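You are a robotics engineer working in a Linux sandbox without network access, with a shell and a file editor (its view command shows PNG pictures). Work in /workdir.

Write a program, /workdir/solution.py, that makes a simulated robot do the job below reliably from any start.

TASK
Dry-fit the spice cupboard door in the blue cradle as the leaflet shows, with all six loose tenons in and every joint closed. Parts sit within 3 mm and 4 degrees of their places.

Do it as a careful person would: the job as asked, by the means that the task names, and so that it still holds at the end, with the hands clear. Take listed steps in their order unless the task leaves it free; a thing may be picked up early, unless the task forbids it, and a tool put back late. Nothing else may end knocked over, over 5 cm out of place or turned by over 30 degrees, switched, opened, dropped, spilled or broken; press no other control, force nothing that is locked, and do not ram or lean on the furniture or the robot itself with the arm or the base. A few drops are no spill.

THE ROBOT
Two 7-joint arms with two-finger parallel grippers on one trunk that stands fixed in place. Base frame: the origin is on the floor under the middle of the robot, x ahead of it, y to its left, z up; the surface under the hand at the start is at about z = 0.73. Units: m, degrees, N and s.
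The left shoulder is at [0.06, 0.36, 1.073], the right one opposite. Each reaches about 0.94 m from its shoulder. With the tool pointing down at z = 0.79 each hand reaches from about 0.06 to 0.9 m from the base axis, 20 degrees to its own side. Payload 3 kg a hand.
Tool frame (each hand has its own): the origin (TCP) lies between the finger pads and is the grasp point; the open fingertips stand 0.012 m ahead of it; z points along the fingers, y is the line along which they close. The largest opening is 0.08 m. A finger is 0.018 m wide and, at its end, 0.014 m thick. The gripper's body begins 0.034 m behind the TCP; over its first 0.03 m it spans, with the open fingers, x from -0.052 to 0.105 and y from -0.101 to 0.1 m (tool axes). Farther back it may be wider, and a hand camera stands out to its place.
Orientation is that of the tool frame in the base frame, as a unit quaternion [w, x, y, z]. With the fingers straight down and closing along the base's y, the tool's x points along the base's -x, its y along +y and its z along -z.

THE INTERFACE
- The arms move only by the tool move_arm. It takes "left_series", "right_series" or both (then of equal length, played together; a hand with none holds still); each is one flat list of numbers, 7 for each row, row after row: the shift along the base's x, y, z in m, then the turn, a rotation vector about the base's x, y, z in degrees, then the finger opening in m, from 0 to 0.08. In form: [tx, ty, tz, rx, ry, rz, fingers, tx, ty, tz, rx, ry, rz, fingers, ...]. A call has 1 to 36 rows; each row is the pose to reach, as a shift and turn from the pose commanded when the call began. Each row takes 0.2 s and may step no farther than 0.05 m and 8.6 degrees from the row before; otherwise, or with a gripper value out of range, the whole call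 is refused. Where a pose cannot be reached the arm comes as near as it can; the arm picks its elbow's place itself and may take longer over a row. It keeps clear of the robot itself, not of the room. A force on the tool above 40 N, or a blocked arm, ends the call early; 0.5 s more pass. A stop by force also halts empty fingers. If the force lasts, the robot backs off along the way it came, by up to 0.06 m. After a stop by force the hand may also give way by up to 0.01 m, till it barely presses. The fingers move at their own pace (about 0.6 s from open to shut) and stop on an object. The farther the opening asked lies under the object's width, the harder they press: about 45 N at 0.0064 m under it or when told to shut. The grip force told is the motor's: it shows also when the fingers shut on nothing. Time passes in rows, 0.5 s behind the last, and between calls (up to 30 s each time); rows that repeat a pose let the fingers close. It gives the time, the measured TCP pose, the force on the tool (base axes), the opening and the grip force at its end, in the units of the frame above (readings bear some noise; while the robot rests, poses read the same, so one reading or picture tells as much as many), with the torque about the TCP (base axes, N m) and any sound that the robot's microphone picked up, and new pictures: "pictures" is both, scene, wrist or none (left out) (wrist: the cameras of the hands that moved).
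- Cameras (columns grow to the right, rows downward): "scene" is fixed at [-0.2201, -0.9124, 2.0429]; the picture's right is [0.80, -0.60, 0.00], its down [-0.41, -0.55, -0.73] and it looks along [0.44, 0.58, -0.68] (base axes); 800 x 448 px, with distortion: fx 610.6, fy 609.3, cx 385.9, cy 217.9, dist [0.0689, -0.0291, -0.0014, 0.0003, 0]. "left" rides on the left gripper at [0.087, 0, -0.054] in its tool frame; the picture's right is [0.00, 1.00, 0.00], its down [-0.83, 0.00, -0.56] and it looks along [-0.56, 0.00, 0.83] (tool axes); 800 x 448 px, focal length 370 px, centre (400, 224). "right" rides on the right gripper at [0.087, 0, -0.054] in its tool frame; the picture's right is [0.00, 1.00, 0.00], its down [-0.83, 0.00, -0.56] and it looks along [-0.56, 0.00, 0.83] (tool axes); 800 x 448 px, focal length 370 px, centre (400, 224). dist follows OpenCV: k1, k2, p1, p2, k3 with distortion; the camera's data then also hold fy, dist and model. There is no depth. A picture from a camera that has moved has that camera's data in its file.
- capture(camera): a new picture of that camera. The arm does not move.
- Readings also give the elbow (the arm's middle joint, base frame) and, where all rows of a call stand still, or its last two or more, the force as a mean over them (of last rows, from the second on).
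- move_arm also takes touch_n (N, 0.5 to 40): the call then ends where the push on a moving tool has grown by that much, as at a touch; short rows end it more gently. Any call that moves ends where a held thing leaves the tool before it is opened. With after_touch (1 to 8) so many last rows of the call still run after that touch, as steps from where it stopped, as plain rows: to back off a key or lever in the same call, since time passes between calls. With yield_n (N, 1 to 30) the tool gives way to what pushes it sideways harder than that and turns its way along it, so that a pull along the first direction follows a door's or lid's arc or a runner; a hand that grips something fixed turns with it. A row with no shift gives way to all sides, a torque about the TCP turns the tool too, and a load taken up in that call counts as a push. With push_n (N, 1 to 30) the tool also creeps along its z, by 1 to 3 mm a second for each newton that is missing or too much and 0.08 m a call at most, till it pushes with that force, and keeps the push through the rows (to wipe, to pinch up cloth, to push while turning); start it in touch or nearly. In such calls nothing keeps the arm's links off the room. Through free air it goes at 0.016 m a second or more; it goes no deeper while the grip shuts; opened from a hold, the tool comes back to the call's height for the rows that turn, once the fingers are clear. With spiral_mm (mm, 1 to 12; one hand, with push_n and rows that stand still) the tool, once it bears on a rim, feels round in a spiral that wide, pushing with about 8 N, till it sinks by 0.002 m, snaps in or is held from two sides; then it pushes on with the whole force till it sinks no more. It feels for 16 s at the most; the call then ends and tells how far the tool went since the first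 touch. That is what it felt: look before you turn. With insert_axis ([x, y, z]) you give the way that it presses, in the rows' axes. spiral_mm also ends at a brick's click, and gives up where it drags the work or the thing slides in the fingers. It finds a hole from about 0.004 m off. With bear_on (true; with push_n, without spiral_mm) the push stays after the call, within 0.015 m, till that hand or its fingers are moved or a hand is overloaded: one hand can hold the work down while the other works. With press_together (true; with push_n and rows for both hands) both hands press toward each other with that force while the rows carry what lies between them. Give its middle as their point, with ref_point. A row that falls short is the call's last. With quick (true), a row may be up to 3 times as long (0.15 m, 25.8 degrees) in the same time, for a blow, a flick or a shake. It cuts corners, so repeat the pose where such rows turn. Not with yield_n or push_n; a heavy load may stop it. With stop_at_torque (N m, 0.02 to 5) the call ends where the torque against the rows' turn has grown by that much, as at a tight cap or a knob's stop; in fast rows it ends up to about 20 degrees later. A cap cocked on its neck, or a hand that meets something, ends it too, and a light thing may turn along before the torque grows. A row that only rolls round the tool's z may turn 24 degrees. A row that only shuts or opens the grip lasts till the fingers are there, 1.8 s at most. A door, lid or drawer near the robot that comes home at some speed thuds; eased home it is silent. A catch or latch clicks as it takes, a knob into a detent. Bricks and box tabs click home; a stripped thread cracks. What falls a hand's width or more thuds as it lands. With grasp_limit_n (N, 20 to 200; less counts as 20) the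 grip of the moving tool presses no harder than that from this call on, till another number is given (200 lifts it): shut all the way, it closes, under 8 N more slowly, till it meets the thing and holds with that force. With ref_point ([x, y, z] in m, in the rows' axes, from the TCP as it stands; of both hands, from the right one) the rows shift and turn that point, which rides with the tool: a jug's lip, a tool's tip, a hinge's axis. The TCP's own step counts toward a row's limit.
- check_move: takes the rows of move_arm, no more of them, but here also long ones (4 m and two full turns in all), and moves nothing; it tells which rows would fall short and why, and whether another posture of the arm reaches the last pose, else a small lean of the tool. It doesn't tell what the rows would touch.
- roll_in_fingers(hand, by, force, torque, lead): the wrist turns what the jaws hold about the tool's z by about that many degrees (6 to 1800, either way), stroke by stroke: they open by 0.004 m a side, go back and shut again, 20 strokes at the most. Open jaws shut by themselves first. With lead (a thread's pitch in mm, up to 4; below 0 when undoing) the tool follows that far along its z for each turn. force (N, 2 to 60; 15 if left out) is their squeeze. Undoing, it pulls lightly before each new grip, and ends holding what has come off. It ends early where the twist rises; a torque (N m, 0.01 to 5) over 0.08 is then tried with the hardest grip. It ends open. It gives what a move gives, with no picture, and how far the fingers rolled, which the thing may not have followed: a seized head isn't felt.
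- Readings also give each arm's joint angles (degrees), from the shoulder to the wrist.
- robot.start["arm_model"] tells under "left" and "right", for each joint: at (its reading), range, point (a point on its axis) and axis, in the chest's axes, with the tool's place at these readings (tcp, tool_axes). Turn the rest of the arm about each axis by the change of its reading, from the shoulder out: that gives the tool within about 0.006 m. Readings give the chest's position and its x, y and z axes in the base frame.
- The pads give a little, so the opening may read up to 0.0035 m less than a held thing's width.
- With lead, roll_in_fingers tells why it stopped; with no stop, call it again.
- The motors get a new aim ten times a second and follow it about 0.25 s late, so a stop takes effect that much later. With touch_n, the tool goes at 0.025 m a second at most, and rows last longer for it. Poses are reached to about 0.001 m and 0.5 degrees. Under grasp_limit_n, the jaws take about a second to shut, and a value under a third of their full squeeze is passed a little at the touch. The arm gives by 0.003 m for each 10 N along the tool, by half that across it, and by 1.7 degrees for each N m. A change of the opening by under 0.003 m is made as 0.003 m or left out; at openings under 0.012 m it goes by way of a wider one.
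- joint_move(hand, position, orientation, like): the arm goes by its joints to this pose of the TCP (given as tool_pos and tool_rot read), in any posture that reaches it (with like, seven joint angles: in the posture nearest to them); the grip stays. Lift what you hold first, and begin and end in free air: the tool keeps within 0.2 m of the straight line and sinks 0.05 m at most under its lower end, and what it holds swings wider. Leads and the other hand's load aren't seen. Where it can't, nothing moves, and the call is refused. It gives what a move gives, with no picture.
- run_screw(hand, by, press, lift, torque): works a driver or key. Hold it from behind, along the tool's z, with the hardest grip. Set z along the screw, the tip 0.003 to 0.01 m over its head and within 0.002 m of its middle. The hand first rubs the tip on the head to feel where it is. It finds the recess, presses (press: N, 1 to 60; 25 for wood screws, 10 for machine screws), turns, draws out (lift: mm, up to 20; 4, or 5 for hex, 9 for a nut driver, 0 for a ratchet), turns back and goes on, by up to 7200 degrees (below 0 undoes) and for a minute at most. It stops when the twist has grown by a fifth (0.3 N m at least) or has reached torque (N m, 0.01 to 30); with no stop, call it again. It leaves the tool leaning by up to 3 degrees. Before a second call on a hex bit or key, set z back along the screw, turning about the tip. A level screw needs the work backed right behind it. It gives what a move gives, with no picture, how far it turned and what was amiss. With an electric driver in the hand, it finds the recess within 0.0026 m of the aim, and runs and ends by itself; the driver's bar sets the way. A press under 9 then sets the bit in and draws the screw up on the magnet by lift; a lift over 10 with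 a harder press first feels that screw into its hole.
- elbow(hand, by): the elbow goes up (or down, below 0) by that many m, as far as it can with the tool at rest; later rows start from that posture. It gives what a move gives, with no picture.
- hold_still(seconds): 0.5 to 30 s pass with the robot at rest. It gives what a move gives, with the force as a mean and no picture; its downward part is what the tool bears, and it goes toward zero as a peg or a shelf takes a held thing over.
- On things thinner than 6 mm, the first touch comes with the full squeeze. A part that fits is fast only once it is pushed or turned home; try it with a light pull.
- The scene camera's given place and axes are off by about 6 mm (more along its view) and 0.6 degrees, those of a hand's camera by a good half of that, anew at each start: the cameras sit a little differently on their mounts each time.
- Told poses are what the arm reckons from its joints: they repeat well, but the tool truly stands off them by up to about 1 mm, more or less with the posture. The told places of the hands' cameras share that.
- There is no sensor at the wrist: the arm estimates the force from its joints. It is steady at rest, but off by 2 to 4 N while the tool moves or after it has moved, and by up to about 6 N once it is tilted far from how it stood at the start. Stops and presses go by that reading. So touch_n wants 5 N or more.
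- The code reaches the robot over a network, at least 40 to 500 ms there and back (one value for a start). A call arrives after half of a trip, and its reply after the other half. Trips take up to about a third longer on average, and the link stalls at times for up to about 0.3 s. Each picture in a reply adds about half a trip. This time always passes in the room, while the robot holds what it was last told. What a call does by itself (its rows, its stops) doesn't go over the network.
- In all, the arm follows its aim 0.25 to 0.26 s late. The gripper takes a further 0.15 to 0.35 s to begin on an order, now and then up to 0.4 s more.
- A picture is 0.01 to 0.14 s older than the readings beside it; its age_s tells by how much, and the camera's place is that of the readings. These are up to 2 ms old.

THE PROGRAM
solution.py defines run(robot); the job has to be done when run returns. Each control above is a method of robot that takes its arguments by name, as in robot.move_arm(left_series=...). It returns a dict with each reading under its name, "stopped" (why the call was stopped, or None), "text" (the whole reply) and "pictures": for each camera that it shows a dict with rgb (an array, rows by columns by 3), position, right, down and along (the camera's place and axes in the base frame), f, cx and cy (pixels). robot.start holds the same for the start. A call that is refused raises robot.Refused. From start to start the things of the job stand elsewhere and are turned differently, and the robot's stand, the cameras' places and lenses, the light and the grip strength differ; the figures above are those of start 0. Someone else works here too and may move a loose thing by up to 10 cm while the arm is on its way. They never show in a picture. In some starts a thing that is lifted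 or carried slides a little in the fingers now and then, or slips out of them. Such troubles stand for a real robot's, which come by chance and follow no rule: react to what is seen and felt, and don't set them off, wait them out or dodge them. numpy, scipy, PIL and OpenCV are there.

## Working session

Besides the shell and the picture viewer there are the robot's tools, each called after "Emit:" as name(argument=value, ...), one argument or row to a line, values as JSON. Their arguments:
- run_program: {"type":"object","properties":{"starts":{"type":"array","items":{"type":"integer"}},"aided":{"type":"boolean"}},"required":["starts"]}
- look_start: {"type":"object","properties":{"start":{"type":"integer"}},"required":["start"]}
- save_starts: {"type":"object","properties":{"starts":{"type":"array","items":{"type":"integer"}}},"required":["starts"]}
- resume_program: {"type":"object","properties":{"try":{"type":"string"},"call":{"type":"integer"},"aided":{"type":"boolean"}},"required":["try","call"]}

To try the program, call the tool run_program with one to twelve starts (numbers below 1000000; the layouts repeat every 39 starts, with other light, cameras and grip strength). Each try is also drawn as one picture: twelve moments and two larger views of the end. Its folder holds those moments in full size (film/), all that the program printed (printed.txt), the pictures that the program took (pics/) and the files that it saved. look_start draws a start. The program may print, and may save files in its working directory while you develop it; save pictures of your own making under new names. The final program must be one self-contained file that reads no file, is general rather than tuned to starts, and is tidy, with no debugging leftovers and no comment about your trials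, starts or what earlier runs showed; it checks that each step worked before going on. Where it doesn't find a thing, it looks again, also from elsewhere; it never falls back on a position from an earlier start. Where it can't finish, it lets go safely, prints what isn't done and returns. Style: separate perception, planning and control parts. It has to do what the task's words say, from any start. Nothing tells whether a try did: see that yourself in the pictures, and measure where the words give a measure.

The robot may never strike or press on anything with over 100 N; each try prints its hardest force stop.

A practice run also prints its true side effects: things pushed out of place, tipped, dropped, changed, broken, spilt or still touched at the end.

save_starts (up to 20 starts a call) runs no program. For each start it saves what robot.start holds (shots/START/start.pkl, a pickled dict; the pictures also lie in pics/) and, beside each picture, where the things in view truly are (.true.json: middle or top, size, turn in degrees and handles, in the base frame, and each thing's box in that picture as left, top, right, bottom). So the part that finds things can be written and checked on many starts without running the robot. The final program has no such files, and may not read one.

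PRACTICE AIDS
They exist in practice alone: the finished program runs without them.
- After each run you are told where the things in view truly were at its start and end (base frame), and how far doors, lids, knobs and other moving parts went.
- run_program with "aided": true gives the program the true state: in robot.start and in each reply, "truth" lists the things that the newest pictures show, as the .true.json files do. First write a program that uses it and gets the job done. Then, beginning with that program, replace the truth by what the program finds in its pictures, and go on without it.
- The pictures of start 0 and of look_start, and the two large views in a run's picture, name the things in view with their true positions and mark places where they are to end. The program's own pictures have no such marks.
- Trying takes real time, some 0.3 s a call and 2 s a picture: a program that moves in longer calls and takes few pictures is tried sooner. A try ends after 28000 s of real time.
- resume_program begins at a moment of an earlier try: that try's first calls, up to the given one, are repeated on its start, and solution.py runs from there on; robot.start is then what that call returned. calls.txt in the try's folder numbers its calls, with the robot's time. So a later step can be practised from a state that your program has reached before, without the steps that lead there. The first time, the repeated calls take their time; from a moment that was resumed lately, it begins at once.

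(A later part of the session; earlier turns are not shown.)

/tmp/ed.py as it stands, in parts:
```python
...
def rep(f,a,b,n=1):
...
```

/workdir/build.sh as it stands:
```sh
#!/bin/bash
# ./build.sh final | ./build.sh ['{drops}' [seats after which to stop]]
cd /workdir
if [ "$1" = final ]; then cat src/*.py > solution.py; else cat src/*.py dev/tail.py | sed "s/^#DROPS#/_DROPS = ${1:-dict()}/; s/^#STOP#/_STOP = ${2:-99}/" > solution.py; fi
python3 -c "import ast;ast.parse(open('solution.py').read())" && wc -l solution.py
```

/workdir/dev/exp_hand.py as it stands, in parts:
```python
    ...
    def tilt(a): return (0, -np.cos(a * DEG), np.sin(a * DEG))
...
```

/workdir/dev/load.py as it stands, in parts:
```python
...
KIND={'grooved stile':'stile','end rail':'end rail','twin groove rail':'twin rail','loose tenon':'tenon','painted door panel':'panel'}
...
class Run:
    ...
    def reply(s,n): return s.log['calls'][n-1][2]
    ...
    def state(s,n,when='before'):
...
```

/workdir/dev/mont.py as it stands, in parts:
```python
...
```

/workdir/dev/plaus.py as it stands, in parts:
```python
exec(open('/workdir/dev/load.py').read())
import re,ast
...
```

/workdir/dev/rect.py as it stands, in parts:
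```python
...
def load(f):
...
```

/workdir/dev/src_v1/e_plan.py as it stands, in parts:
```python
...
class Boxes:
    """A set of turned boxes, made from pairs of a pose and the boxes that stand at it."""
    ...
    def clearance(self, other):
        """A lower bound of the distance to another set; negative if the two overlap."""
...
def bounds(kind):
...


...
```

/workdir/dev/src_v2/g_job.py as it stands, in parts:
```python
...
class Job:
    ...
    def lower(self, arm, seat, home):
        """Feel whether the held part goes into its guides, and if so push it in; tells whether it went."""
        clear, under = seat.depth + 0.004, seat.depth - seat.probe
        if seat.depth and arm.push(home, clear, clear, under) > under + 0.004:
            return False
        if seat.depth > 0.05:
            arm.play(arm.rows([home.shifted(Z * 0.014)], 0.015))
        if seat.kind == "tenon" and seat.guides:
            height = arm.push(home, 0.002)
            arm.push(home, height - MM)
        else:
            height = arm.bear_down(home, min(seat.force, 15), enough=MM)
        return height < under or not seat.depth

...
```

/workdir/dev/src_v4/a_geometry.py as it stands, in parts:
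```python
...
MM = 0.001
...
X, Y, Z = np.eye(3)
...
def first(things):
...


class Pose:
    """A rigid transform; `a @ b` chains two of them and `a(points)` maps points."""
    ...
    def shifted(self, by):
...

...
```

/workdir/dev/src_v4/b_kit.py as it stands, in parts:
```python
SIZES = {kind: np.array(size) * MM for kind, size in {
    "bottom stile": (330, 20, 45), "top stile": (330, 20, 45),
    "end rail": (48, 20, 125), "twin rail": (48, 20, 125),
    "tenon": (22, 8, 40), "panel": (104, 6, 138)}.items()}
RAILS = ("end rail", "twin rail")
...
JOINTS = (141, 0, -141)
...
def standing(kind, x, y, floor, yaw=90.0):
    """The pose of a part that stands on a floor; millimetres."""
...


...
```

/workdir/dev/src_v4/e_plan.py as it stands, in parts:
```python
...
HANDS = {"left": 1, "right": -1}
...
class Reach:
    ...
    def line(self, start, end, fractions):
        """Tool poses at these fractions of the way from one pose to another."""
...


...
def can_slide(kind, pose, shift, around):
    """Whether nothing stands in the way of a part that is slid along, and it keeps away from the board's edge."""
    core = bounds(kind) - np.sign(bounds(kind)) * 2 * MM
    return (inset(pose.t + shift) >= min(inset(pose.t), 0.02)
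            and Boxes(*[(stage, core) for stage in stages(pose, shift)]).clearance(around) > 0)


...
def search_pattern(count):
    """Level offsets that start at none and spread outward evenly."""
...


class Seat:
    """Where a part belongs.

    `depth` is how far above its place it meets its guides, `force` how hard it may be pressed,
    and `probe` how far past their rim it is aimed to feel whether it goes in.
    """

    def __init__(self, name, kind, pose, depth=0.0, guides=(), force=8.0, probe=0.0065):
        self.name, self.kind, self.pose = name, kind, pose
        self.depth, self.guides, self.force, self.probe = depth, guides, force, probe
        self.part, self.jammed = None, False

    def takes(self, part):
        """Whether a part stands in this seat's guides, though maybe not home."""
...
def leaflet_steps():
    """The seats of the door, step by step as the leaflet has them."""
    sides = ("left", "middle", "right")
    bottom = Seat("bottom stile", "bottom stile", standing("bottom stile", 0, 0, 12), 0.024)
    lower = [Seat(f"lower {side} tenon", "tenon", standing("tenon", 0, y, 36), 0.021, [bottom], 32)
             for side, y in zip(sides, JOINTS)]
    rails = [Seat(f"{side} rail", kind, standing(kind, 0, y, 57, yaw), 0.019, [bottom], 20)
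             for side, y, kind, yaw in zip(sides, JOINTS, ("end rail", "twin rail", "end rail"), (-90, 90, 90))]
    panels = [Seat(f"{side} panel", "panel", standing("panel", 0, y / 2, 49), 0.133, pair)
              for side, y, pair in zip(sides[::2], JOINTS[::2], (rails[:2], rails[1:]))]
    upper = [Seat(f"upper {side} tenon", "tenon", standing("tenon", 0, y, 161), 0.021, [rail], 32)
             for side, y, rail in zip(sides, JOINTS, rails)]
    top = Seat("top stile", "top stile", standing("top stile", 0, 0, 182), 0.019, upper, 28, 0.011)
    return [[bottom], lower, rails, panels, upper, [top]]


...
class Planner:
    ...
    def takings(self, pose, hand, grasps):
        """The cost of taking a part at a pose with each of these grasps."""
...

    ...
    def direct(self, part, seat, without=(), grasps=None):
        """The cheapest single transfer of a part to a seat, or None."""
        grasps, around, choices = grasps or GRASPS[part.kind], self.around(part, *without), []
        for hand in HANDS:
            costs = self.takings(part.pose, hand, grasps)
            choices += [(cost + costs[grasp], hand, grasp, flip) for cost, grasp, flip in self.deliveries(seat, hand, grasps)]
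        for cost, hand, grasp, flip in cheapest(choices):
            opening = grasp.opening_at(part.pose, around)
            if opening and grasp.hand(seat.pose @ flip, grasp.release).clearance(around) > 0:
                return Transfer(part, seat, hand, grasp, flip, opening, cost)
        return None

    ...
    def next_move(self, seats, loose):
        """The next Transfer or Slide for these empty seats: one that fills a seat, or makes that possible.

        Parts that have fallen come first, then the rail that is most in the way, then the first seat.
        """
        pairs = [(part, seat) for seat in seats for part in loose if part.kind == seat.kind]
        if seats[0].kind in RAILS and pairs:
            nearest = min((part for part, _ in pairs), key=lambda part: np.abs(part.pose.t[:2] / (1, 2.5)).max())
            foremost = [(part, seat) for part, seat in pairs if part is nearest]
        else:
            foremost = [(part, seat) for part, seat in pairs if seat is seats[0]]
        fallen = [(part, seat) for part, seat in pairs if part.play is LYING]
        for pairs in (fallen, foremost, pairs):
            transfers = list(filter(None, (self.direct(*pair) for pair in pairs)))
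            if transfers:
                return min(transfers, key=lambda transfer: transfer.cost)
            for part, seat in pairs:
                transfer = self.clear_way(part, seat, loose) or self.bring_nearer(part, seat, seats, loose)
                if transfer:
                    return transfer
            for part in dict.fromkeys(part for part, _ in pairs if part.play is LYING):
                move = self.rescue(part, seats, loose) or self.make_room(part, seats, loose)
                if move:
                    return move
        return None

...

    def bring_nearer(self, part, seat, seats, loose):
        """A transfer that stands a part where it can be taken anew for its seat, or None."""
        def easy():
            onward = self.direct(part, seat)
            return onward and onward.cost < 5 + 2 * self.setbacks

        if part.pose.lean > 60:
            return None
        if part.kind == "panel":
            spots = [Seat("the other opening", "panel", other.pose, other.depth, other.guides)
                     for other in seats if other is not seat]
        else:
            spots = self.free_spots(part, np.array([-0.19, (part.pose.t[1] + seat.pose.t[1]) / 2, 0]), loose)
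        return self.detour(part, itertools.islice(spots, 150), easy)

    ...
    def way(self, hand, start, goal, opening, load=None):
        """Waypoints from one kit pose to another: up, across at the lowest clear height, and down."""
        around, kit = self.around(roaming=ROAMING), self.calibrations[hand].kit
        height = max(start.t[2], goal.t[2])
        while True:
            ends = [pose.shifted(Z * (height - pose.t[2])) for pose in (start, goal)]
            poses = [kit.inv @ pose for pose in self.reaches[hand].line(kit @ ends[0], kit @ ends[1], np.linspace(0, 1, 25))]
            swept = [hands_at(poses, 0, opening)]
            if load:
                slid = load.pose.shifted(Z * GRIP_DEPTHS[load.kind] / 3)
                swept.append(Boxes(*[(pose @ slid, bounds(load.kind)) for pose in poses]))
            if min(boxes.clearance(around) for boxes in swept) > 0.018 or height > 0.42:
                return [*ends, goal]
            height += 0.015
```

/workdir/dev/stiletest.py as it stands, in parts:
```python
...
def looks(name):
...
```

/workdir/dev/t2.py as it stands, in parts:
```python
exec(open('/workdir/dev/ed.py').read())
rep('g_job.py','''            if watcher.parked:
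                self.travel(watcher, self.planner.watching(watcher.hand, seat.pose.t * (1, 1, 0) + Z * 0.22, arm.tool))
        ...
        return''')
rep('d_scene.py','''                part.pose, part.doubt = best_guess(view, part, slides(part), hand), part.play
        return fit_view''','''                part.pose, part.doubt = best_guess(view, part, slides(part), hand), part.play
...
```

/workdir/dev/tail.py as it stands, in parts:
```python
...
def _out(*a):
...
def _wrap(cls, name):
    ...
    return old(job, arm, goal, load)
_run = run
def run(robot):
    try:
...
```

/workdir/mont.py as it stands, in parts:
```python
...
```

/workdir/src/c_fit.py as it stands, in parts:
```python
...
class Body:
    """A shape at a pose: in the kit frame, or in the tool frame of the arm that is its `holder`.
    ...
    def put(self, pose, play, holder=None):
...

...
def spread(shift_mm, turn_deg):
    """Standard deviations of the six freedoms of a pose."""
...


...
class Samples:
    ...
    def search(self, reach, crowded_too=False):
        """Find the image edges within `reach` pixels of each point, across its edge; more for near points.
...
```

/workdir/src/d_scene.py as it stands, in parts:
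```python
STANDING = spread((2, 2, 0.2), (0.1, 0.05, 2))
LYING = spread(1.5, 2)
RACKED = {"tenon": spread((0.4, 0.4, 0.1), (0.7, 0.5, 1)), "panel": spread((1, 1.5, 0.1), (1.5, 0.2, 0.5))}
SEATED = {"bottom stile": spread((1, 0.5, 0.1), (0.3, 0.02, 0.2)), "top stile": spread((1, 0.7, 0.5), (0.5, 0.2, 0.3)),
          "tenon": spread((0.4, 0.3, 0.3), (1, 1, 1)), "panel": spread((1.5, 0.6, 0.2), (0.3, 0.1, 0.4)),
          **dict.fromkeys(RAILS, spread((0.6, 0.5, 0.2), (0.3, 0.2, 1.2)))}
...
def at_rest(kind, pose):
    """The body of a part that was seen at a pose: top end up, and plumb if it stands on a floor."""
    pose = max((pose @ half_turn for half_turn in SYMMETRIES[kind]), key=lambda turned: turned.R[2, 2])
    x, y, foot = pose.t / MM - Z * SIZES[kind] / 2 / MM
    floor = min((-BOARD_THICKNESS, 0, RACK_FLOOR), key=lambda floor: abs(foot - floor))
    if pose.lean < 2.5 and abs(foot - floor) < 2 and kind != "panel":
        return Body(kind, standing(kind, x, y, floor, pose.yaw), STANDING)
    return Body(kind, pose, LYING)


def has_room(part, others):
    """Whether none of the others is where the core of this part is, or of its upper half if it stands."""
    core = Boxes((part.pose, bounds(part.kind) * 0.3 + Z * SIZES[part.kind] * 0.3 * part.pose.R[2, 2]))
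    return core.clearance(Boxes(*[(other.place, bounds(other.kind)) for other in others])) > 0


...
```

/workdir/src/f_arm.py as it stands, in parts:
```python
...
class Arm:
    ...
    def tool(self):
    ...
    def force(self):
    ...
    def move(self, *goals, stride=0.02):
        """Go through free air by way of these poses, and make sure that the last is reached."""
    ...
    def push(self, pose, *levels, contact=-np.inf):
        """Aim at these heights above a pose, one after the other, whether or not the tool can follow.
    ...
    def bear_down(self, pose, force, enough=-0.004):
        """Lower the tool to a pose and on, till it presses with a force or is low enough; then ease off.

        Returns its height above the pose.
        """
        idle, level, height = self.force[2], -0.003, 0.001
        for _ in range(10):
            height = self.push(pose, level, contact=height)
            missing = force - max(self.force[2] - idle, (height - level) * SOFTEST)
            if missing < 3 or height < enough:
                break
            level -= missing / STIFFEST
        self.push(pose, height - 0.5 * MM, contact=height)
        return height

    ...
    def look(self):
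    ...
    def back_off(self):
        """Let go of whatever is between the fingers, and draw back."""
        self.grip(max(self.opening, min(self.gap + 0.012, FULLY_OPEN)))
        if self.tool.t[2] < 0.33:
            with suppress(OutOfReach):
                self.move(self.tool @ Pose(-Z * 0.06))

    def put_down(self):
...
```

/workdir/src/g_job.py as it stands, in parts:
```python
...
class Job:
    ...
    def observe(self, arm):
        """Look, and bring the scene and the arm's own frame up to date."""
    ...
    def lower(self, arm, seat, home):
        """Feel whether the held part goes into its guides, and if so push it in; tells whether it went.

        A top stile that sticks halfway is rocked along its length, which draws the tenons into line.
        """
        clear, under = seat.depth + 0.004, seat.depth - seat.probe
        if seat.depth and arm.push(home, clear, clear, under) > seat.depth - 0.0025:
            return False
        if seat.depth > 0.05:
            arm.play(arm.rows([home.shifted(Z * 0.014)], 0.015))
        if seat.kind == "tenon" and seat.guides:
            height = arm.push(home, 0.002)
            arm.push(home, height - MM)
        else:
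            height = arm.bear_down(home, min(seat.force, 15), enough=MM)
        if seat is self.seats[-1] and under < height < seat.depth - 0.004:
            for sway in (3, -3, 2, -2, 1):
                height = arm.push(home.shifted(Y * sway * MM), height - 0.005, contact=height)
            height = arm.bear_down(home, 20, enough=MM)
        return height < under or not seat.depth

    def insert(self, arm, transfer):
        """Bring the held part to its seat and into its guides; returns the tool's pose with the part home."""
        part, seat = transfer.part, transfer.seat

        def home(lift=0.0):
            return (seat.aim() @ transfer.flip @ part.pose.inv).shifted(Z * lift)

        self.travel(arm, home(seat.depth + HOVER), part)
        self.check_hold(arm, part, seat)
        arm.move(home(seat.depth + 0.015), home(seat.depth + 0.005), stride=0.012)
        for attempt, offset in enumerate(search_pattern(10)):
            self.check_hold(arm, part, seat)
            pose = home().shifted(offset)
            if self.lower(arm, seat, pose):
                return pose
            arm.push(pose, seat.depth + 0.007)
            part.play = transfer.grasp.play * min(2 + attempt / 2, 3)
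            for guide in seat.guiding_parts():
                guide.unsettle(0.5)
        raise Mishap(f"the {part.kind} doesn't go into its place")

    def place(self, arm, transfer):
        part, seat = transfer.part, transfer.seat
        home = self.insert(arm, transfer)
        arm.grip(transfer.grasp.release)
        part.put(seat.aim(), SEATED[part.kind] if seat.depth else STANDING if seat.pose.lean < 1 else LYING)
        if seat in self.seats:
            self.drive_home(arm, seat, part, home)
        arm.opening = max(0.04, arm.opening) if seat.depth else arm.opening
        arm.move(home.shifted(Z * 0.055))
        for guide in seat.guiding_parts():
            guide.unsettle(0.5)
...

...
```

```bash
cd /workdir && cat > /tmp/ts.py <<'E'
exec(open('/workdir/dev/load.py').read())
r=Run('024_start226')
for n in (459,471,485,498,561):
    print('--',n)
    for t in r.reply(n)['truth']:
        if t['name'] in KIND and t['centre'][2]>0.85 and 'panel' not in t['name']: print('  T',t['name'],((np.array(t['centre'])-r.origin)*1000).round(1),t['yaw'],t['tilt'])
    for k,p,*_ in r.looks[n]['after']:
        P=Pose(*p)
        if k in('tenon',)+RAILS and P.t[2]>0.1: print('  E',k,(P.t*1000).round(1),'top',(P(Z*SIZES[k][2]/2*np.sign(P.R[2,2]))*1000).round(1),round(P.yaw,1),round(P.lean,1))
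ims=[]
for n in (459,485):
    v,sc,f=r.state(n,'after'); im=cv2.resize(np.clip(v.image[...,::-1],0,255).astype('u1'),None,fx=2,fy=2,interpolation=cv2.INTER_CUBIC); ims.append(im[150:650])
cv2.imwrite('v/m.png',np.vstack(ims))
E
OMP_NUM_THREADS=1 python3 /tmp/ts.py
```

```text
-- 459
  T grooved stile [  0.  -1. 228.] -90.0 179
  T end rail [  1. 140. 119.] -90.0 0
  T twin groove rail [  0.   0. 119.] -90.0 0
  T end rail [   0. -142.  119.] 90.0 0
  T loose tenon [  0. 139. 181.] -90.0 1
  T loose tenon [  0.   0. 181.] -90.0 4
  T loose tenon [  -1. -141.  181.] -90.0 2
  E tenon [  0.1 139.  181.1] top [ -0.  139.  201.1] 90.3 0.5
  E tenon [ -0.4  -0.2 181.1] top [ -0.9  -0.  201.1] 90.0 1.6
  E tenon [  -0.9 -141.7  180.9] top [  -1.1 -141.9  200.9] 90.4 0.6
  E twin rail [  0.2  -0.5 120.4] top [ -0.   -0.6 182.9] 90.2 0.3
  E end rail [  -0.9 -142.   120.1] top [  -1.1 -141.8  182.6] 89.4 0.3
  E end rail [  0.4 138.7 120.4] top [  0.2 138.7 182.9] -90.1 0.2
-- 471
  T grooved stile [ -1.  -2. 230.] -90.0 179
  T end rail [  1. 140. 119.] -90.0 0
  T twin groove rail [  0.   0. 119.] -90.0 0
  T end rail [   0. -142.  119.] 90.0 0
  T loose tenon [  0. 139. 181.] -90.0 1
  T loose tenon [  0.   0. 181.] -90.0 5
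  T loose tenon [  -1. -141.  181.] -90.0 2
  E tenon [  0.1 139.  180.9] top [ -0.1 138.9 200.9] 89.9 0.6
  E tenon [ -0.5  -0.  181.1] top [ -1.1   0.4 201.1] 89.8 2.1
  E tenon [  -0.9 -141.9  180.9] top [  -1.  -142.2  200.9] 90.4 1.0
  E twin rail [  0.7  -0.4 120.5] top [  0.6  -0.4 183. ] 90.3 0.1
  E end rail [  -1.4 -142.4  119.9] top [  -1.5 -142.3  182.4] 88.7 0.1
  E end rail [  0.2 138.5 120.3] top [ -0.2 138.4 182.8] -90.1 0.4
-- 485
  T grooved stile [ -1.   1. 230.] -91.0 177
  T end rail [  0. 140. 119.] -90.0 0
  T twin groove rail [  0.   0. 119.] -90.0 0
  T end rail [  -1. -141.  136.] 89.0 1
  T loose tenon [  0. 140. 181.] -91.0 2
  T loose tenon [  0.   1. 181.] -90.0 5
  T loose tenon [  -2. -139.  197.] -91.0 2
  E tenon [  0.  139.  180.9] top [ -0.2 139.  200.9] 89.8 0.7
  E tenon [ -0.5   0.1 181.1] top [ -1.2   0.6 201. ] 89.7 2.4
  E tenon [  -0.9 -141.9  180.9] top [  -1.  -142.3  200.9] 90.4 1.1
  E twin rail [  0.6  -0.1 120.5] top [  0.4  -0.1 183. ] 89.8 0.2
  E end rail [  -1.3 -141.4  120. ] top [  -1.6 -141.1  182.5] 88.1 0.4
  E end rail [ -0.  138.7 120.2] top [ -0.4 138.6 182.7] -90.3 0.4
-- 498
  T grooved stile [ -3.  -2. 236.] -91.0 179
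  T end rail [  0. 140. 119.] -90.0 0
  T twin groove rail [  0.   0. 119.] -90.0 0
  T end rail [   0. -141.  119.] 90.0 0
  T loose tenon [  0. 139. 181.] -91.0 2
  T loose tenon [  0.   1. 181.] -90.0 5
  T loose tenon [   0. -141.  181.] -90.0 1
  E tenon [  0.  139.1 180.9] top [ -0.2 139.1 200.9] 89.8 0.7
  E tenon [ -0.5   0.1 181.1] top [ -1.2   0.7 201. ] 89.7 2.6
  E tenon [  -0.9 -141.8  180.9] top [  -1.  -142.1  200.9] 90.4 0.9
  E twin rail [  0.7  -0.2 120.5] top [  0.6  -0.2 183. ] 90.4 0.1
  E end rail [  -1.3 -142.   120. ] top [  -1.4 -141.8  182.5] 88.6 0.2
  E end rail [ -0.  138.7 120.2] top [ -0.5 138.6 182.7] -90.2 0.4
-- 561
  T grooved stile [  0.  -1. 227.] -91.0 179
  T end rail [  1. 140. 120.] -90.0 1
  T twin groove rail [  0.   0. 119.] -90.0 0
  T end rail [   0. -141.  119.] 89.0 0
  T loose tenon [  1. 138. 181.] -90.0 1
  T loose tenon [  0.   0. 181.] -90.0 1
  T loose tenon [  -1. -141.  181.] -91.0 1
  E tenon [  0.1 139.  181. ] top [ -0.  138.9 201. ] 89.5 0.4
  E tenon [ -0.4  -0.1 181. ] top [ -1.    0.3 201. ] 89.8 2.0
  E tenon [  -1.  -141.7  180.9] top [  -1.1 -141.9  200.9] 90.4 0.8
  E twin rail [  0.4   0.2 120.4] top [ -0.    0.2 182.9] 89.8 0.3
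  E end rail [  -1.5 -142.   119.9] top [  -1.4 -141.8  182.4] 88.4 0.2
  E end rail [  0.2 138.5 120.3] top [ -0.  138.3 182.8] -90.2 0.3
```

View /workdir/v/m.png

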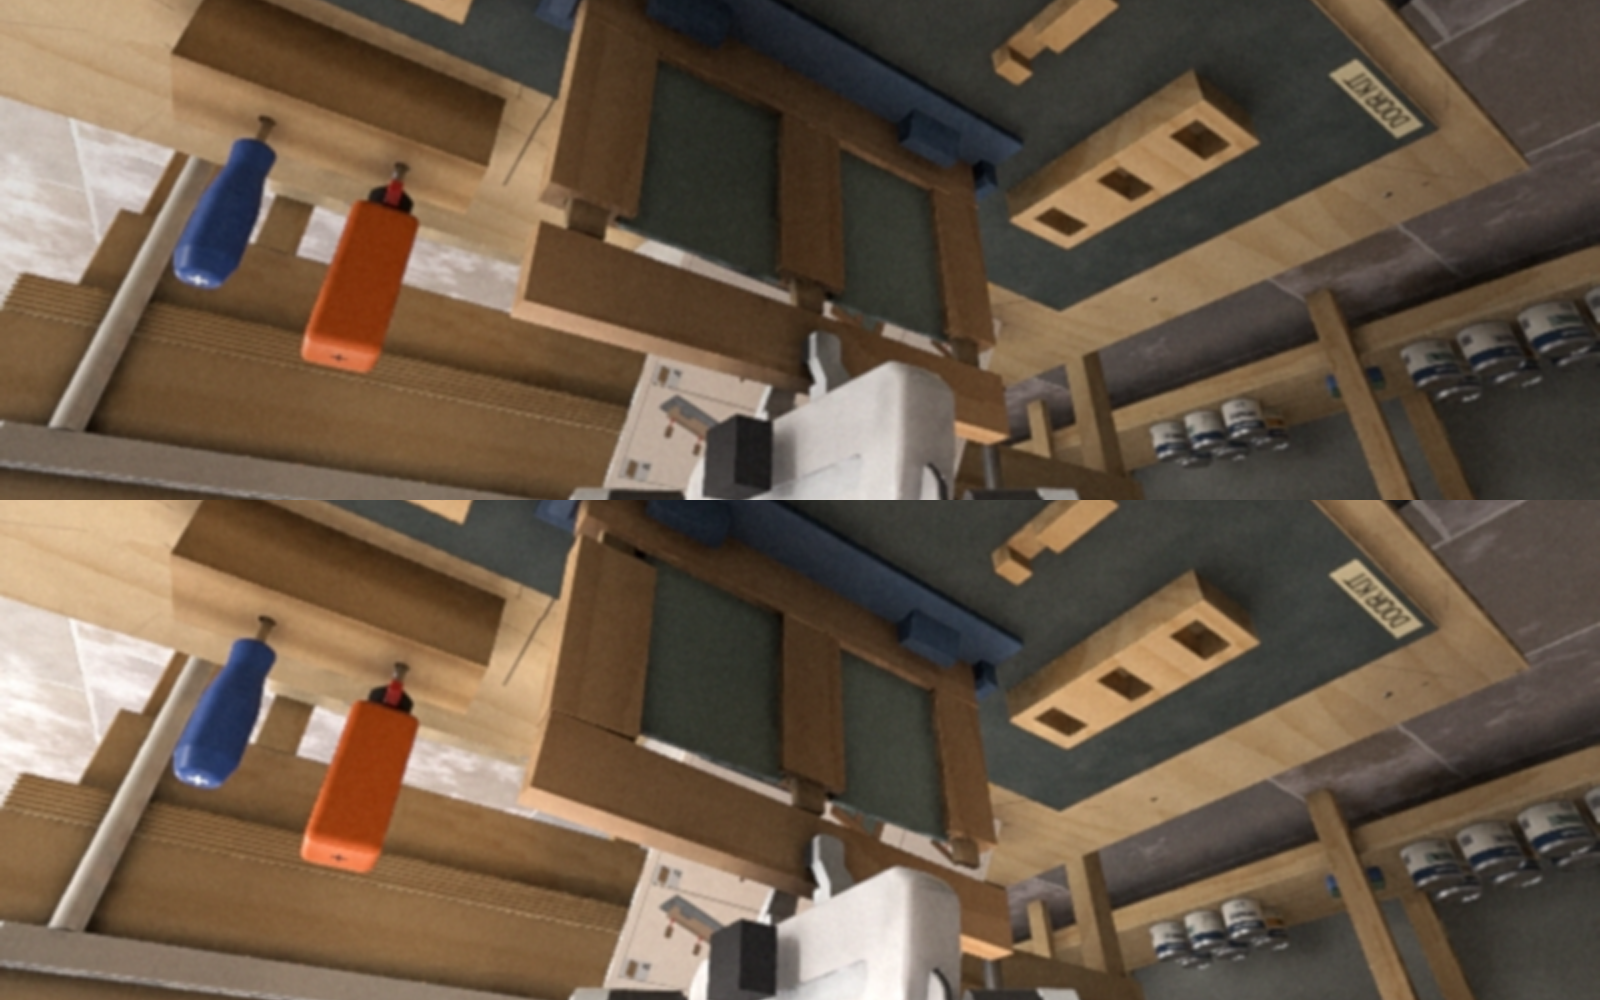

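```bash
cd /workdir && python3 - <<'E'
import glob,re,collections
for kind,lvl in (('top stile','8.0'),):
    out=[]
    for f in sorted(glob.glob('runs/01[6-9]*/log.txt')+glob.glob('runs/02*/log.txt')):
        s=open(f).read()
        for m in re.finditer(r'=== top stile[^\n]*-> top stile(.*?)(?=\n[^\n]*(===|PRESSED|MISHAP))',s,re.S):
            h=re.findall(r'push (?:8.0|12.5) -> ([\d.]+)',m[1]); 
            if h: out.append((f.split('/')[1][:3]+f.split('/')[1][9:],h))
    print(len(out),[o for o in out if len(o[1])>1 or float(o[1][0])>9])
c=collections.Counter()
for f in sorted(glob.glob('runs/01[89]*/log.txt')+glob.glob('runs/02*/log.txt')):
    s=open(f).read()
    for m in re.finditer(r'PRESSED (upper|lower) \w+ tenon proud[^\n]*\n[^\n]*look[^\n]*\n(?:[^\n]*\n){0,2}?\s+tenon [^\n]*tilt(\d+)',s): c[m[1],min(int(m[2]),180-int(m[2]))]+=1
print(sorted(c.items()))
E
```

```text
32 [('016119', ['16.9', '17.3', '18.0', '20.1', '18.2', '17.5', '18.3', '17.5', '17.2', '9.1']), ('016119', ['16.4', '16.8', '16.6', '16.5', '16.5', '16.2', '16.2', '17.1', '17.3', '16.0']), ('016119', ['16.8', '16.5', '17.5', '16.1', '16.4', '16.6', '16.8', '16.6', '17.0', '17.0']), ('016119', ['17.1', '16.6', '18.1', '17.8', '17.4', '16.3', '16.5', '16.3', '16.2', '18.1']), ('016119', ['17.6', '18.1', '18.1', '18.5', '18.6', '17.7', '17.2', '17.2', '18.2', '18.2']), ('016119', ['18.2', '18.8', '17.4', '17.8', '18.6', '17.9', '19.8', '17.5', '18.6', '19.1']), ('018157', ['10.3', '7.6']), ('018185', ['10.5', '7.9']), ('018190', ['19.7', '20.0', '19.7', '17.6', '18.9', '18.5', '8.8']), ('018194', ['10.1', '8.4']), ('019173', ['10.1', '9.9', '9.9', '12.2', '9.7', '17.0', '11.9', '10.1', '16.8', '11.4']), ('019173', ['10.9', '7.4']), ('019195', ['17.2', '8.1']), ('019204', ['10.1', '8.4']), ('019205',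 ['10.3', '10.1', '9.8', '16.8', '7.7']), ('019207', ['19.6', '19.5', '18.6', '19.7', '18.7', '19.6', '18.8', '18.2', '19.2', '18.3']), ('024226', ['16.8', '16.8', '17.0', '10.7', '16.3', '16.3', '17.8', '8.3'])]
[(('lower', 0), 30), (('lower', 1), 54), (('lower', 2), 20), (('lower', 4), 1), (('upper', 0), 8), (('upper', 1), 25), (('upper', 2), 31), (('upper', 4), 2)]
```

```bash
cd /workdir && python3 - <<'E'
import glob,re,collections,numpy as np
rows=[]
for f in sorted(glob.glob('runs/01[9]*/log.txt')+glob.glob('runs/02*/log.txt')):
    L=open(f).read().split('\n')
    for i,l in enumerate(L):
        m=re.search(r'PRESSED (upper|lower) (\w+) tenon',l)
        if not m: continue
        j=i-1; P=[]
        while 'push' in L[j] and '   push' in L[j]:
            q=re.search(r'push (\S+) -> (\S+) off \[\s*(\S+)\s+(\S+?)\s*\] F\[(\S+), (\S+), (\S+)\]',L[j]); P.insert(0,[float(x) for x in q.groups()]); j-=1
        t=re.search(r'\n\s+tenon [^\n]*tilt(\d+)','\n'.join(L[i:i+5]))
        if t and len(P)>2: rows.append((m[1],min(int(t[1]),180-int(t[1])),P[0][2],P[0][3],P[-2][2],P[-2][3],P[-1][2],P[-1][3],P[-2][4],P[-2][5]))
for w in ('upper','lower'):
  A=np.array([r[1:] for r in rows if r[0]==w])
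  for t in (0,1,2,4):
    B=A[A[:,0]==t]
    if len(B): print(w,t,len(B),'first',np.abs(B[:,1:3]).mean(0).round(1),'last',np.abs(B[:,3:5]).mean(0).round(1),B[:,3:5].mean(0).round(1),'eased',np.abs(B[:,5:7]).mean(0).round(1),'F',np.abs(B[:,7:]).mean(0).round(1))
E
```

```text
upper 0 6 first [0.8 0.2] last [0.3 0.4] [-0.1  0.2] eased [0.2 0.4] F [0.7 1.2]
upper 1 12 first [0.6 0.2] last [0.8 0.4] [-0.8 -0.2] eased [0.3 0.2] F [1.  1.2]
upper 2 16 first [0.7 0.5] last [0.9 0.5] [-0.9 -0. ] eased [0.3 0.3] F [1.1 1.2]
upper 4 2 first [0.6 1. ] last [1.  1.8] [-1.   1.8] eased [0.4 1. ] F [0.7 1.4]
lower 0 21 first [0.5 0.4] last [0.3 0.4] [ 0.3 -0.1] eased [0.2 0.3] F [1.3 1. ]
lower 1 37 first [0.7 0.4] last [0.5 0.2] [ 0.5 -0.1] eased [0.3 0.2] F [1.9 1.5]
lower 2 16 first [0.9 0.5] last [0.6 0.4] [0.6 0.1] eased [0.4 0.4] F [1.8 1.5]
lower 4 1 first [0.8 1.1] last [0.2 1.3] [ 0.2 -1.3] eased [0.  1.3] F [2.3 4.1]
```

```bash
cd /workdir && python3 - <<'E'
exec(open('/workdir/dev/ed.py').read())
# tenon lean prior
rep('d_scene.py','''"tenon": spread((0.4, 0.3, 0.3), (1, 1, 1))''','''"tenon": spread((0.4, 0.3, 0.3), (1, 1.5, 1))''')
# core / has_room
rep('d_scene.py','''def has_room(part, others):
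    """Whether none of the others is where the core of this part is, or of its upper half if it stands."""
    core = Boxes((part.pose, bounds(part.kind) * 0.3 + Z * SIZES[part.kind] * 0.3 * part.pose.R[2, 2]))
    return core.clearance(Boxes(*[(other.place, bounds(other.kind)) for other in others])) > 0
''','''def core(kind, pose):
    """The middle of a part, or of its upper half if it stands; no other part reaches in there."""
    return Boxes((pose, bounds(kind) * 0.3 + Z * SIZES[kind] * 0.3 * pose.R[2, 2]))


def has_room(part, others):
    return core(part.kind, part.pose).clearance(Boxes(*[(other.place, bounds(other.kind)) for other in others])) > 0
''')
rep('d_scene.py','''    if pose.lean < 2.5 and abs(foot - floor) < 2 and kind != "panel":
        return Body(kind, standing(kind, x, y, floor, pose.yaw), STANDING)
    return Body(kind, pose, LYING)
''','''    if pose.lean > 3 or abs(foot - floor) > 2:
        return Body(kind, pose, LYING)
    if kind == "panel":
        return Body(kind, pose, RACKED[kind])
    return Body(kind, standing(kind, x, y, floor, pose.yaw), STANDING)
''')
rep('e_plan.py','''    core = bounds(kind) - np.sign(bounds(kind)) * 2 * MM
''','''    slim = bounds(kind) - np.sign(bounds(kind)) * 2 * MM
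''')
rep('e_plan.py','''Boxes(*[(stage, core) for stage''','''Boxes(*[(stage, slim) for stage''')
rep('e_plan.py','''        for hand in HANDS:
            costs = self.takings(part.pose, hand, grasps)
''','''        if core(part.kind, seat.pose).clearance(around) < 0:
            return None
        for hand in HANDS:
            costs = self.takings(part.pose, hand, grasps)
''')
# left panel first
rep('e_plan.py','''    and `probe` how far past their rim it is aimed to feel whether it goes in.
''','''    and `probe` how far past their rim it is aimed to feel whether it goes in. A part that can't
    stand by itself may wait in the `stopover` for the other hand.
''')
rep('e_plan.py','''        self.part, self.jammed = None, False
''','''        self.part, self.jammed, self.stopover = None, False, None
''')
rep('e_plan.py','''    """The seats of the door, step by step as the leaflet has them."""''','''    """The seats of the door, step by step as the leaflet has them; the panel farther from its rack goes first."""''')
rep('e_plan.py','''    upper = [Seat(f"upper {side} tenon"''','''    panels[0].stopover = Seat("the other opening", "panel", panels[1].pose, panels[1].depth, rails[1:])
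    upper = [Seat(f"upper {side} tenon"''')
rep('e_plan.py','''    return [[bottom], lower, rails, panels, upper, [top]]''','''    return [[bottom], lower, rails, panels[:1], panels[1:], upper, [top]]''')
rep('e_plan.py','''self.bring_nearer(part, seat, seats, loose)''','''self.bring_nearer(part, seat, loose)''')
rep('e_plan.py','''    def bring_nearer(self, part, seat, seats, loose):''','''    def bring_nearer(self, part, seat, loose):''')
rep('e_plan.py','''            spots = [Seat("the other opening", "panel", other.pose, other.depth, other.guides)
                     for other in seats if other is not seat]
''','''            spots = filter(None, [seat.stopover])
''')
# slanted ways
rep('e_plan.py','''up, across at the lowest clear height, and down."""''','''up, across as low as is clear, and down."""''')
rep('e_plan.py','''        height = max(start.t[2], goal.t[2])
        while True:
            ends = [pose.shifted(Z * (height - pose.t[2])) for pose in (start, goal)]
''','''        height = max(start.t[2] - 0.1, goal.t[2])
        while True:
            ends = [pose.shifted(Z * max(height - pose.t[2], 0)) for pose in (start, goal)]
''')
# steady press
rep('f_arm.py','''        Returns its height above the pose.
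        """
        idle, level, height = self.force[2], -0.003, 0.001
        for _ in range(10):
            height = self.push(pose, level, contact=height)
''','''        The aim is set against any sideways drift. Returns the tool's height above the pose.
        """
        idle, level, height, drift = self.force[2], -0.003, 0.001, np.zeros(3)
        for _ in range(10):
            height = self.push(pose.shifted(-drift), level, contact=height)
            drift = np.clip(drift + 0.6 * (self.tool.t - pose.t) * (1, 1, 0), -2 * MM, 2 * MM)
''')
# hanging end
rep('g_job.py','''        """Feel whether the held part goes into its guides, and if so push it in; tells whether it went.

        A top stile that sticks halfway is rocked along its length, which draws the tenons into line.
        """
''','''        """Feel whether the held part goes into its guides, and if so push it in; tells whether it went."""
''')
rep('g_job.py','''        if seat is self.seats[-1] and under < height < seat.depth - 0.004:
            for sway in (3, -3, 2, -2, 1):
                height = arm.push(home.shifted(Y * sway * MM), height - 0.005, contact=height)
            height = arm.bear_down(home, 20, enough=MM)
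        return height < under or not seat.depth
''','''        if seat is self.seats[-1] and under < height < seat.depth - 0.004 and self.drop_end(arm, seat):
            height = arm.bear_down(home, 20, enough=MM)
        return height < under or not seat.depth

    def drop_end(self, arm, seat):
        """Set a top stile that hangs on one end's tenon down anew, ever farther aside; tells whether that end drops."""
        stile = self.part
        self.observe(arm)
        mouth = max(stile.place([(end * JOINTS[0] * MM, 0, -SIZES[stile.kind][2] / 2) for end in (1, -1)]), key=Z.dot)
        tips = [guide.part.pose(Z * SIZES[guide.kind] / 2) for guide in seat.guides]
        start = arm.tool.shifted(min(tips - mouth, key=np.linalg.norm) * (1, 1, 0))
        return any(arm.push(start.shifted(offset * (1, 1.6, 1)), 0.003, 0.003, -0.007, contact=0) < -0.004
                   for offset in search_pattern(12))
''')
rep('g_job.py','''            part.play = transfer.grasp.play * min(2 + attempt / 2, 3)
''','''            part.put(part.pose, transfer.grasp.play * min(2 + attempt / 2, 3), arm)
''')
rep('g_job.py','''        arm.move(home.shifted(Z * 0.055))
''','''        with suppress(OutOfReach):
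            arm.move(home.shifted(Z * 0.055))
''')
rep('/workdir/dev/tail.py','''_run = run
''','''@_wrap(Job, "drop_end")
def _(old, job, arm, seat):
    _out("NOTE hanging end"); r = old(job, arm, seat); _out("NOTE dropped", r); return r
_run = run
''')
E
cat dev/mkresume.py; grep -n "=== top stile" runs/019_start{173,205,204}/log.txt runs/018_start{157,185,194}/log.txt runs/024_start226/log.txt | cut -c1-120
```

```text
# mkresume.py RUN CALL : appends to solution.py the state that the run had when it planned at that call
import sys,pickle,glob,base64,zlib
d=glob.glob('/workdir/runs/'+sys.argv[1]+'*')[0]; log=pickle.load(open(d+'/log.pkl','rb')); call=int(sys.argv[2])
plan=[p for p in log['plans'] if p['call']==call][-1]
state={'plan':plan,'mounts':{l['hand']:l['mount'] for l in log['looks']},'start':{k:v for k,v in log['start'].items() if k not in('truth','text')},'origin':log.get('origin')}
for h in ('left','right'):
    if h not in state['mounts']: print('no mount',h)
open('/workdir/solution.py','a').write('''
import base64,zlib
_S=pickle.loads(zlib.decompress(base64.b64decode(%r)))
_LOG["origin"]=_S["origin"]
@_wrap(_Robot,"__init__")
def _(old,self,robot):
    old(self,robot); self.start={**_S["start"],**{k:v for k,v in robot.start.items() if k!="pictures"}}; _LOG["start"]=_S["start"]
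@_wrap(Job,"survey")
def _(old,job):
    p=_S["plan"]; sc=job.scene; sc.missing=[]; sc.parts=[]; sc.leaflet.pose=Pose(*p["leaflet"])
    for k,pose,play,l in p["parts"]:
        b=Body(k,Pose(*pose),next((x for x in (STANDING,LYING) if np.array_equal(x,play)),play)); sc.parts.append(b)
        if not l: next(s for s in job.seats if s.takes(b)).part=b
    for h,a in job.arms.items():
        c=a.calibration; c.kit=a.frame=Pose(*p["kits"][h]); c.mount=Pose(*_S["mounts"][h]); a.opening=float(np.clip(a.gap,0,0.08))
'''%base64.b64encode(zlib.compress(pickle.dumps(state))))
runs/019_start173/log.txt:307:343 === top stile at [-120.     0.2   27. ] -> top stile [  0.    0.  204.5] by left tool 
runs/019_start173/log.txt:407:434 === top stile at [-120.6   -0.1   26.9] -> top stile [  0.    0.  204.5] by left tool 
runs/019_start205/log.txt:300:329 === top stile at [-120.3   -0.1   26.9] -> top stile [  0.    0.  204.5] by left tool 
runs/019_start204/log.txt:296:332 === top stile at [-120.1   -0.    27.2] -> top stile [  0.    0.  204.5] by left tool 
runs/018_start157/log.txt:321:362 === top stile at [-120.2   -0.2   26.9] -> top stile [  0.    0.  204.5] by left tool 
runs/018_start185/log.txt:326:367 === top stile at [-120.3   -0.1   27. ] -> top stile [  0.    0.  204.5] by left tool 
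runs/018_start194/log.txt:315:356 === top stile at [-120.3   -0.2   26.9] -> top stile [  0.    0.  204.5] by left tool 
runs/024_start226/log.txt:375:445 === top stile at [-121.3   -0.1   27.1] -> top stile [  0.    0.  204.5] by left tool 
runs/024_start226/log.txt:480:549 === top stile at [ -0.2  -4.4 222. ] -> top stile [  0.    0.  204.5] by left tool [-9
```

```bash
cd /workdir && python3 - <<'E'
exec(open('/workdir/dev/ed.py').read())
rep('e_plan.py','''        height = max(start.t[2] - 0.1, goal.t[2])
''','''        height = goal.t[2]
''')
E
./build.sh && python3 dev/mkresume.py 024_start226 445
```

```text
2720 solution.pyTraceback (most recent call last):
  File "/workdir/dev/mkresume.py", line 4, in <module>
    plan=[p for p in log['plans'] if p['call']==call][-1]
         ~~~~~~~~~~~~~~~~~~~~~~~~~~~~~~~~~~~~~~~~~~~~^^^^
IndexError: list index out of range
```

Emit:
resume_program(
  try="024_start226",
  call=445,
  aided=true,
)

```text
start 226: the program ran to its end; ended at 924 s after 0 calls; force stops 0; side effects: none; picture: runs/025_start226/film.png
truly, at the start (base frame, m): grooved stile middle [0.545, 0.11, 0.765], turned -90.0 degrees; grooved stile middle [0.615, 0.11, 0.765], turned -90.0 degrees; end rail middle [0.775, 0.37, 0.801], turned -15.0 degrees; twin groove rail middle [0.848, 0.245, 0.801], turned -109.0 degrees; end rail middle [0.57, 0.466, 0.801], turned 124.0 degrees; painted door panel middle [0.722, -0.18, 0.812], turned -90.0 degrees; painted door panel middle [0.782, -0.18, 0.812], turned -90.0 degrees; loose tenon middle [0.555, -0.135, 0.763], turned -90.0 degrees; loose tenon middle [0.555, -0.182, 0.763], turned -90.0 degrees; loose tenon middle [0.555, -0.229, 0.763], turned -90.0 degrees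; loose tenon middle [0.61, -0.135, 0.763], turned -90.0 degrees; loose tenon middle [0.61, -0.182, 0.763], turned -90.0 degrees; loose tenon middle [0.61, -0.229, 0.763], turned -90.0 degrees; door kit board middle [0.675, 0.11, 0.75], turned -90.0 degrees; door cradle middle [0.735, 0.11, 0.757], turned -90.0 degrees; cross screwdriver middle [0.93, -0.201, 0.831], turned -90.0 degrees
truly, at the end (base frame, m): grooved stile middle [0.735, 0.109, 0.773], turned -90.0 degrees; grooved stile middle [0.614, 0.11, 0.765], turned -90.0 degrees; end rail middle [0.736, 0.25, 0.858], turned -90.0 degrees; twin groove rail middle [0.735, 0.11, 0.858], turned -90.0 degrees; end rail middle [0.735, -0.032, 0.858], turned 90.0 degrees; painted door panel middle [0.736, 0.18, 0.857], turned -90.0 degrees; painted door panel middle [0.735, 0.038, 0.857], turned -90.0 degrees; loose tenon middle [0.735, 0.25, 0.795], turned -90.0 degrees; loose tenon middle [0.735, 0.249, 0.92], turned -90.0 degrees; loose tenon middle [0.735, 0.11, 0.92], turned -90.0 degrees; loose tenon middle [0.734, -0.031, 0.92], turned -90.0 degrees
truly, parts that move: way bar (green end pushed in: it drives in; red: o slides from -5 (shut) to 5 (open) mm: 5 at the start, 5 to 5 on the way, 5 at the end; electric cross screwdriver shaft turns from 0 (shut) to 360 (open) degrees: 0 at the start, 0 to 0 on the way, 0 at the end
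Traceback (most recent call last):
  File "solution.py", line 2710, in run
    _ROBOT.append(_Robot(robot)); _run(_ROBOT[0])
                                  ~~~~^^^^^^^^^^^
  File "solution.py", line 2545, in run
    job = Job(robot)
  File "solution.py", line 2115, in __init__
    self.arms = {hand: Arm(robot, hand) for hand in HANDS}
                       ~~~^^^^^^^^^^^^^
  File "solution.py", line 1951, in __init__
    self.calibration = Calibration(self.told.inv @ camera_pose(robot.start["pictures"][hand]))
                                                               ~~~~~~~~~~~~~~~~~~~~~~~^^^^^^
KeyError: 'left'
```

```bash
cd /workdir && ls && ls dev && wc -l src/*.py && cat build.sh && cat dev/mkresume.py && ls -d tries/* 2>/dev/null | tail -20
```

```text
all.txt
build.sh
dev
mont.py
pics
runs
shots
solution.py
src
start0
v
G.pkl
__pycache__
brief.sh
compl.py
ed.py
exp_hand.py
falltest.py
findtest.py
geofit.py
geofit2.py
leaflets.pkl
load.py
looktest.py
mkresume.py
mont.py
padfit.py
paneltest.py
plantest.py
plaus.py
rect.py
reg.sh
regress.py
regsum.py
show.py
show.sh
slidetest.py
solution_023.py
src_v1
src_v2
src_v3
src_v4
stiletest.py
surveytest.py
t1.py
t2.py
t3.py
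t4.py
t5.py
tail.py
watchtest.py
xlib.py
   174 src/a_geometry.py
   149 src/b_kit.py
   384 src/c_fit.py
   261 src/d_find.py
   257 src/d_scene.py
   681 src/e_plan.py
   188 src/f_arm.py
   459 src/g_job.py
  2553 total
#!/bin/bash
# ./build.sh final | ./build.sh ['{drops}' [seats after which to stop]]
cd /workdir
if [ "$1" = final ]; then cat src/*.py > solution.py; else cat src/*.py dev/tail.py | sed "s/^#DROPS#/_DROPS = ${1:-dict()}/; s/^#STOP#/_STOP = ${2:-99}/" > solution.py; fi
python3 -c "import ast;ast.parse(open('solution.py').read())" && wc -l solution.py
# mkresume.py RUN CALL : appends to solution.py the state that the run had when it planned at that call
import sys,pickle,glob,base64,zlib
d=glob.glob('/workdir/runs/'+sys.argv[1]+'*')[0]; log=pickle.load(open(d+'/log.pkl','rb')); call=int(sys.argv[2])
plan=[p for p in log['plans'] if p['call']==call][-1]
state={'plan':plan,'mounts':{l['hand']:l['mount'] for l in log['looks']},'start':{k:v for k,v in log['start'].items() if k not in('truth','text')},'origin':log.get('origin')}
for h in ('left','right'):
    if h not in state['mounts']: print('no mount',h)
open('/workdir/solution.py','a').write('''
import base64,zlib
_S=pickle.loads(zlib.decompress(base64.b64decode(%r)))
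_LOG["origin"]=_S["origin"]
@_wrap(_Robot,"__init__")
def _(old,self,robot):
    old(self,robot); self.start={**_S["start"],**{k:v for k,v in robot.start.items() if k!="pictures"}}; _LOG["start"]=_S["start"]
@_wrap(Job,"survey")
def _(old,job):
    p=_S["plan"]; sc=job.scene; sc.missing=[]; sc.parts=[]; sc.leaflet.pose=Pose(*p["leaflet"])
    for k,pose,play,l in p["parts"]:
        b=Body(k,Pose(*pose),next((x for x in (STANDING,LYING) if np.array_equal(x,play)),play)); sc.parts.append(b)
        if not l: next(s for s in job.seats if s.takes(b)).part=b
    for h,a in job.arms.items():
        c=a.calibration; c.kit=a.frame=Pose(*p["kits"][h]); c.mount=Pose(*_S["mounts"][h]); a.opening=float(np.clip(a.gap,0,0.08))
'''%base64.b64encode(zlib.compress(pickle.dumps(state))))
```

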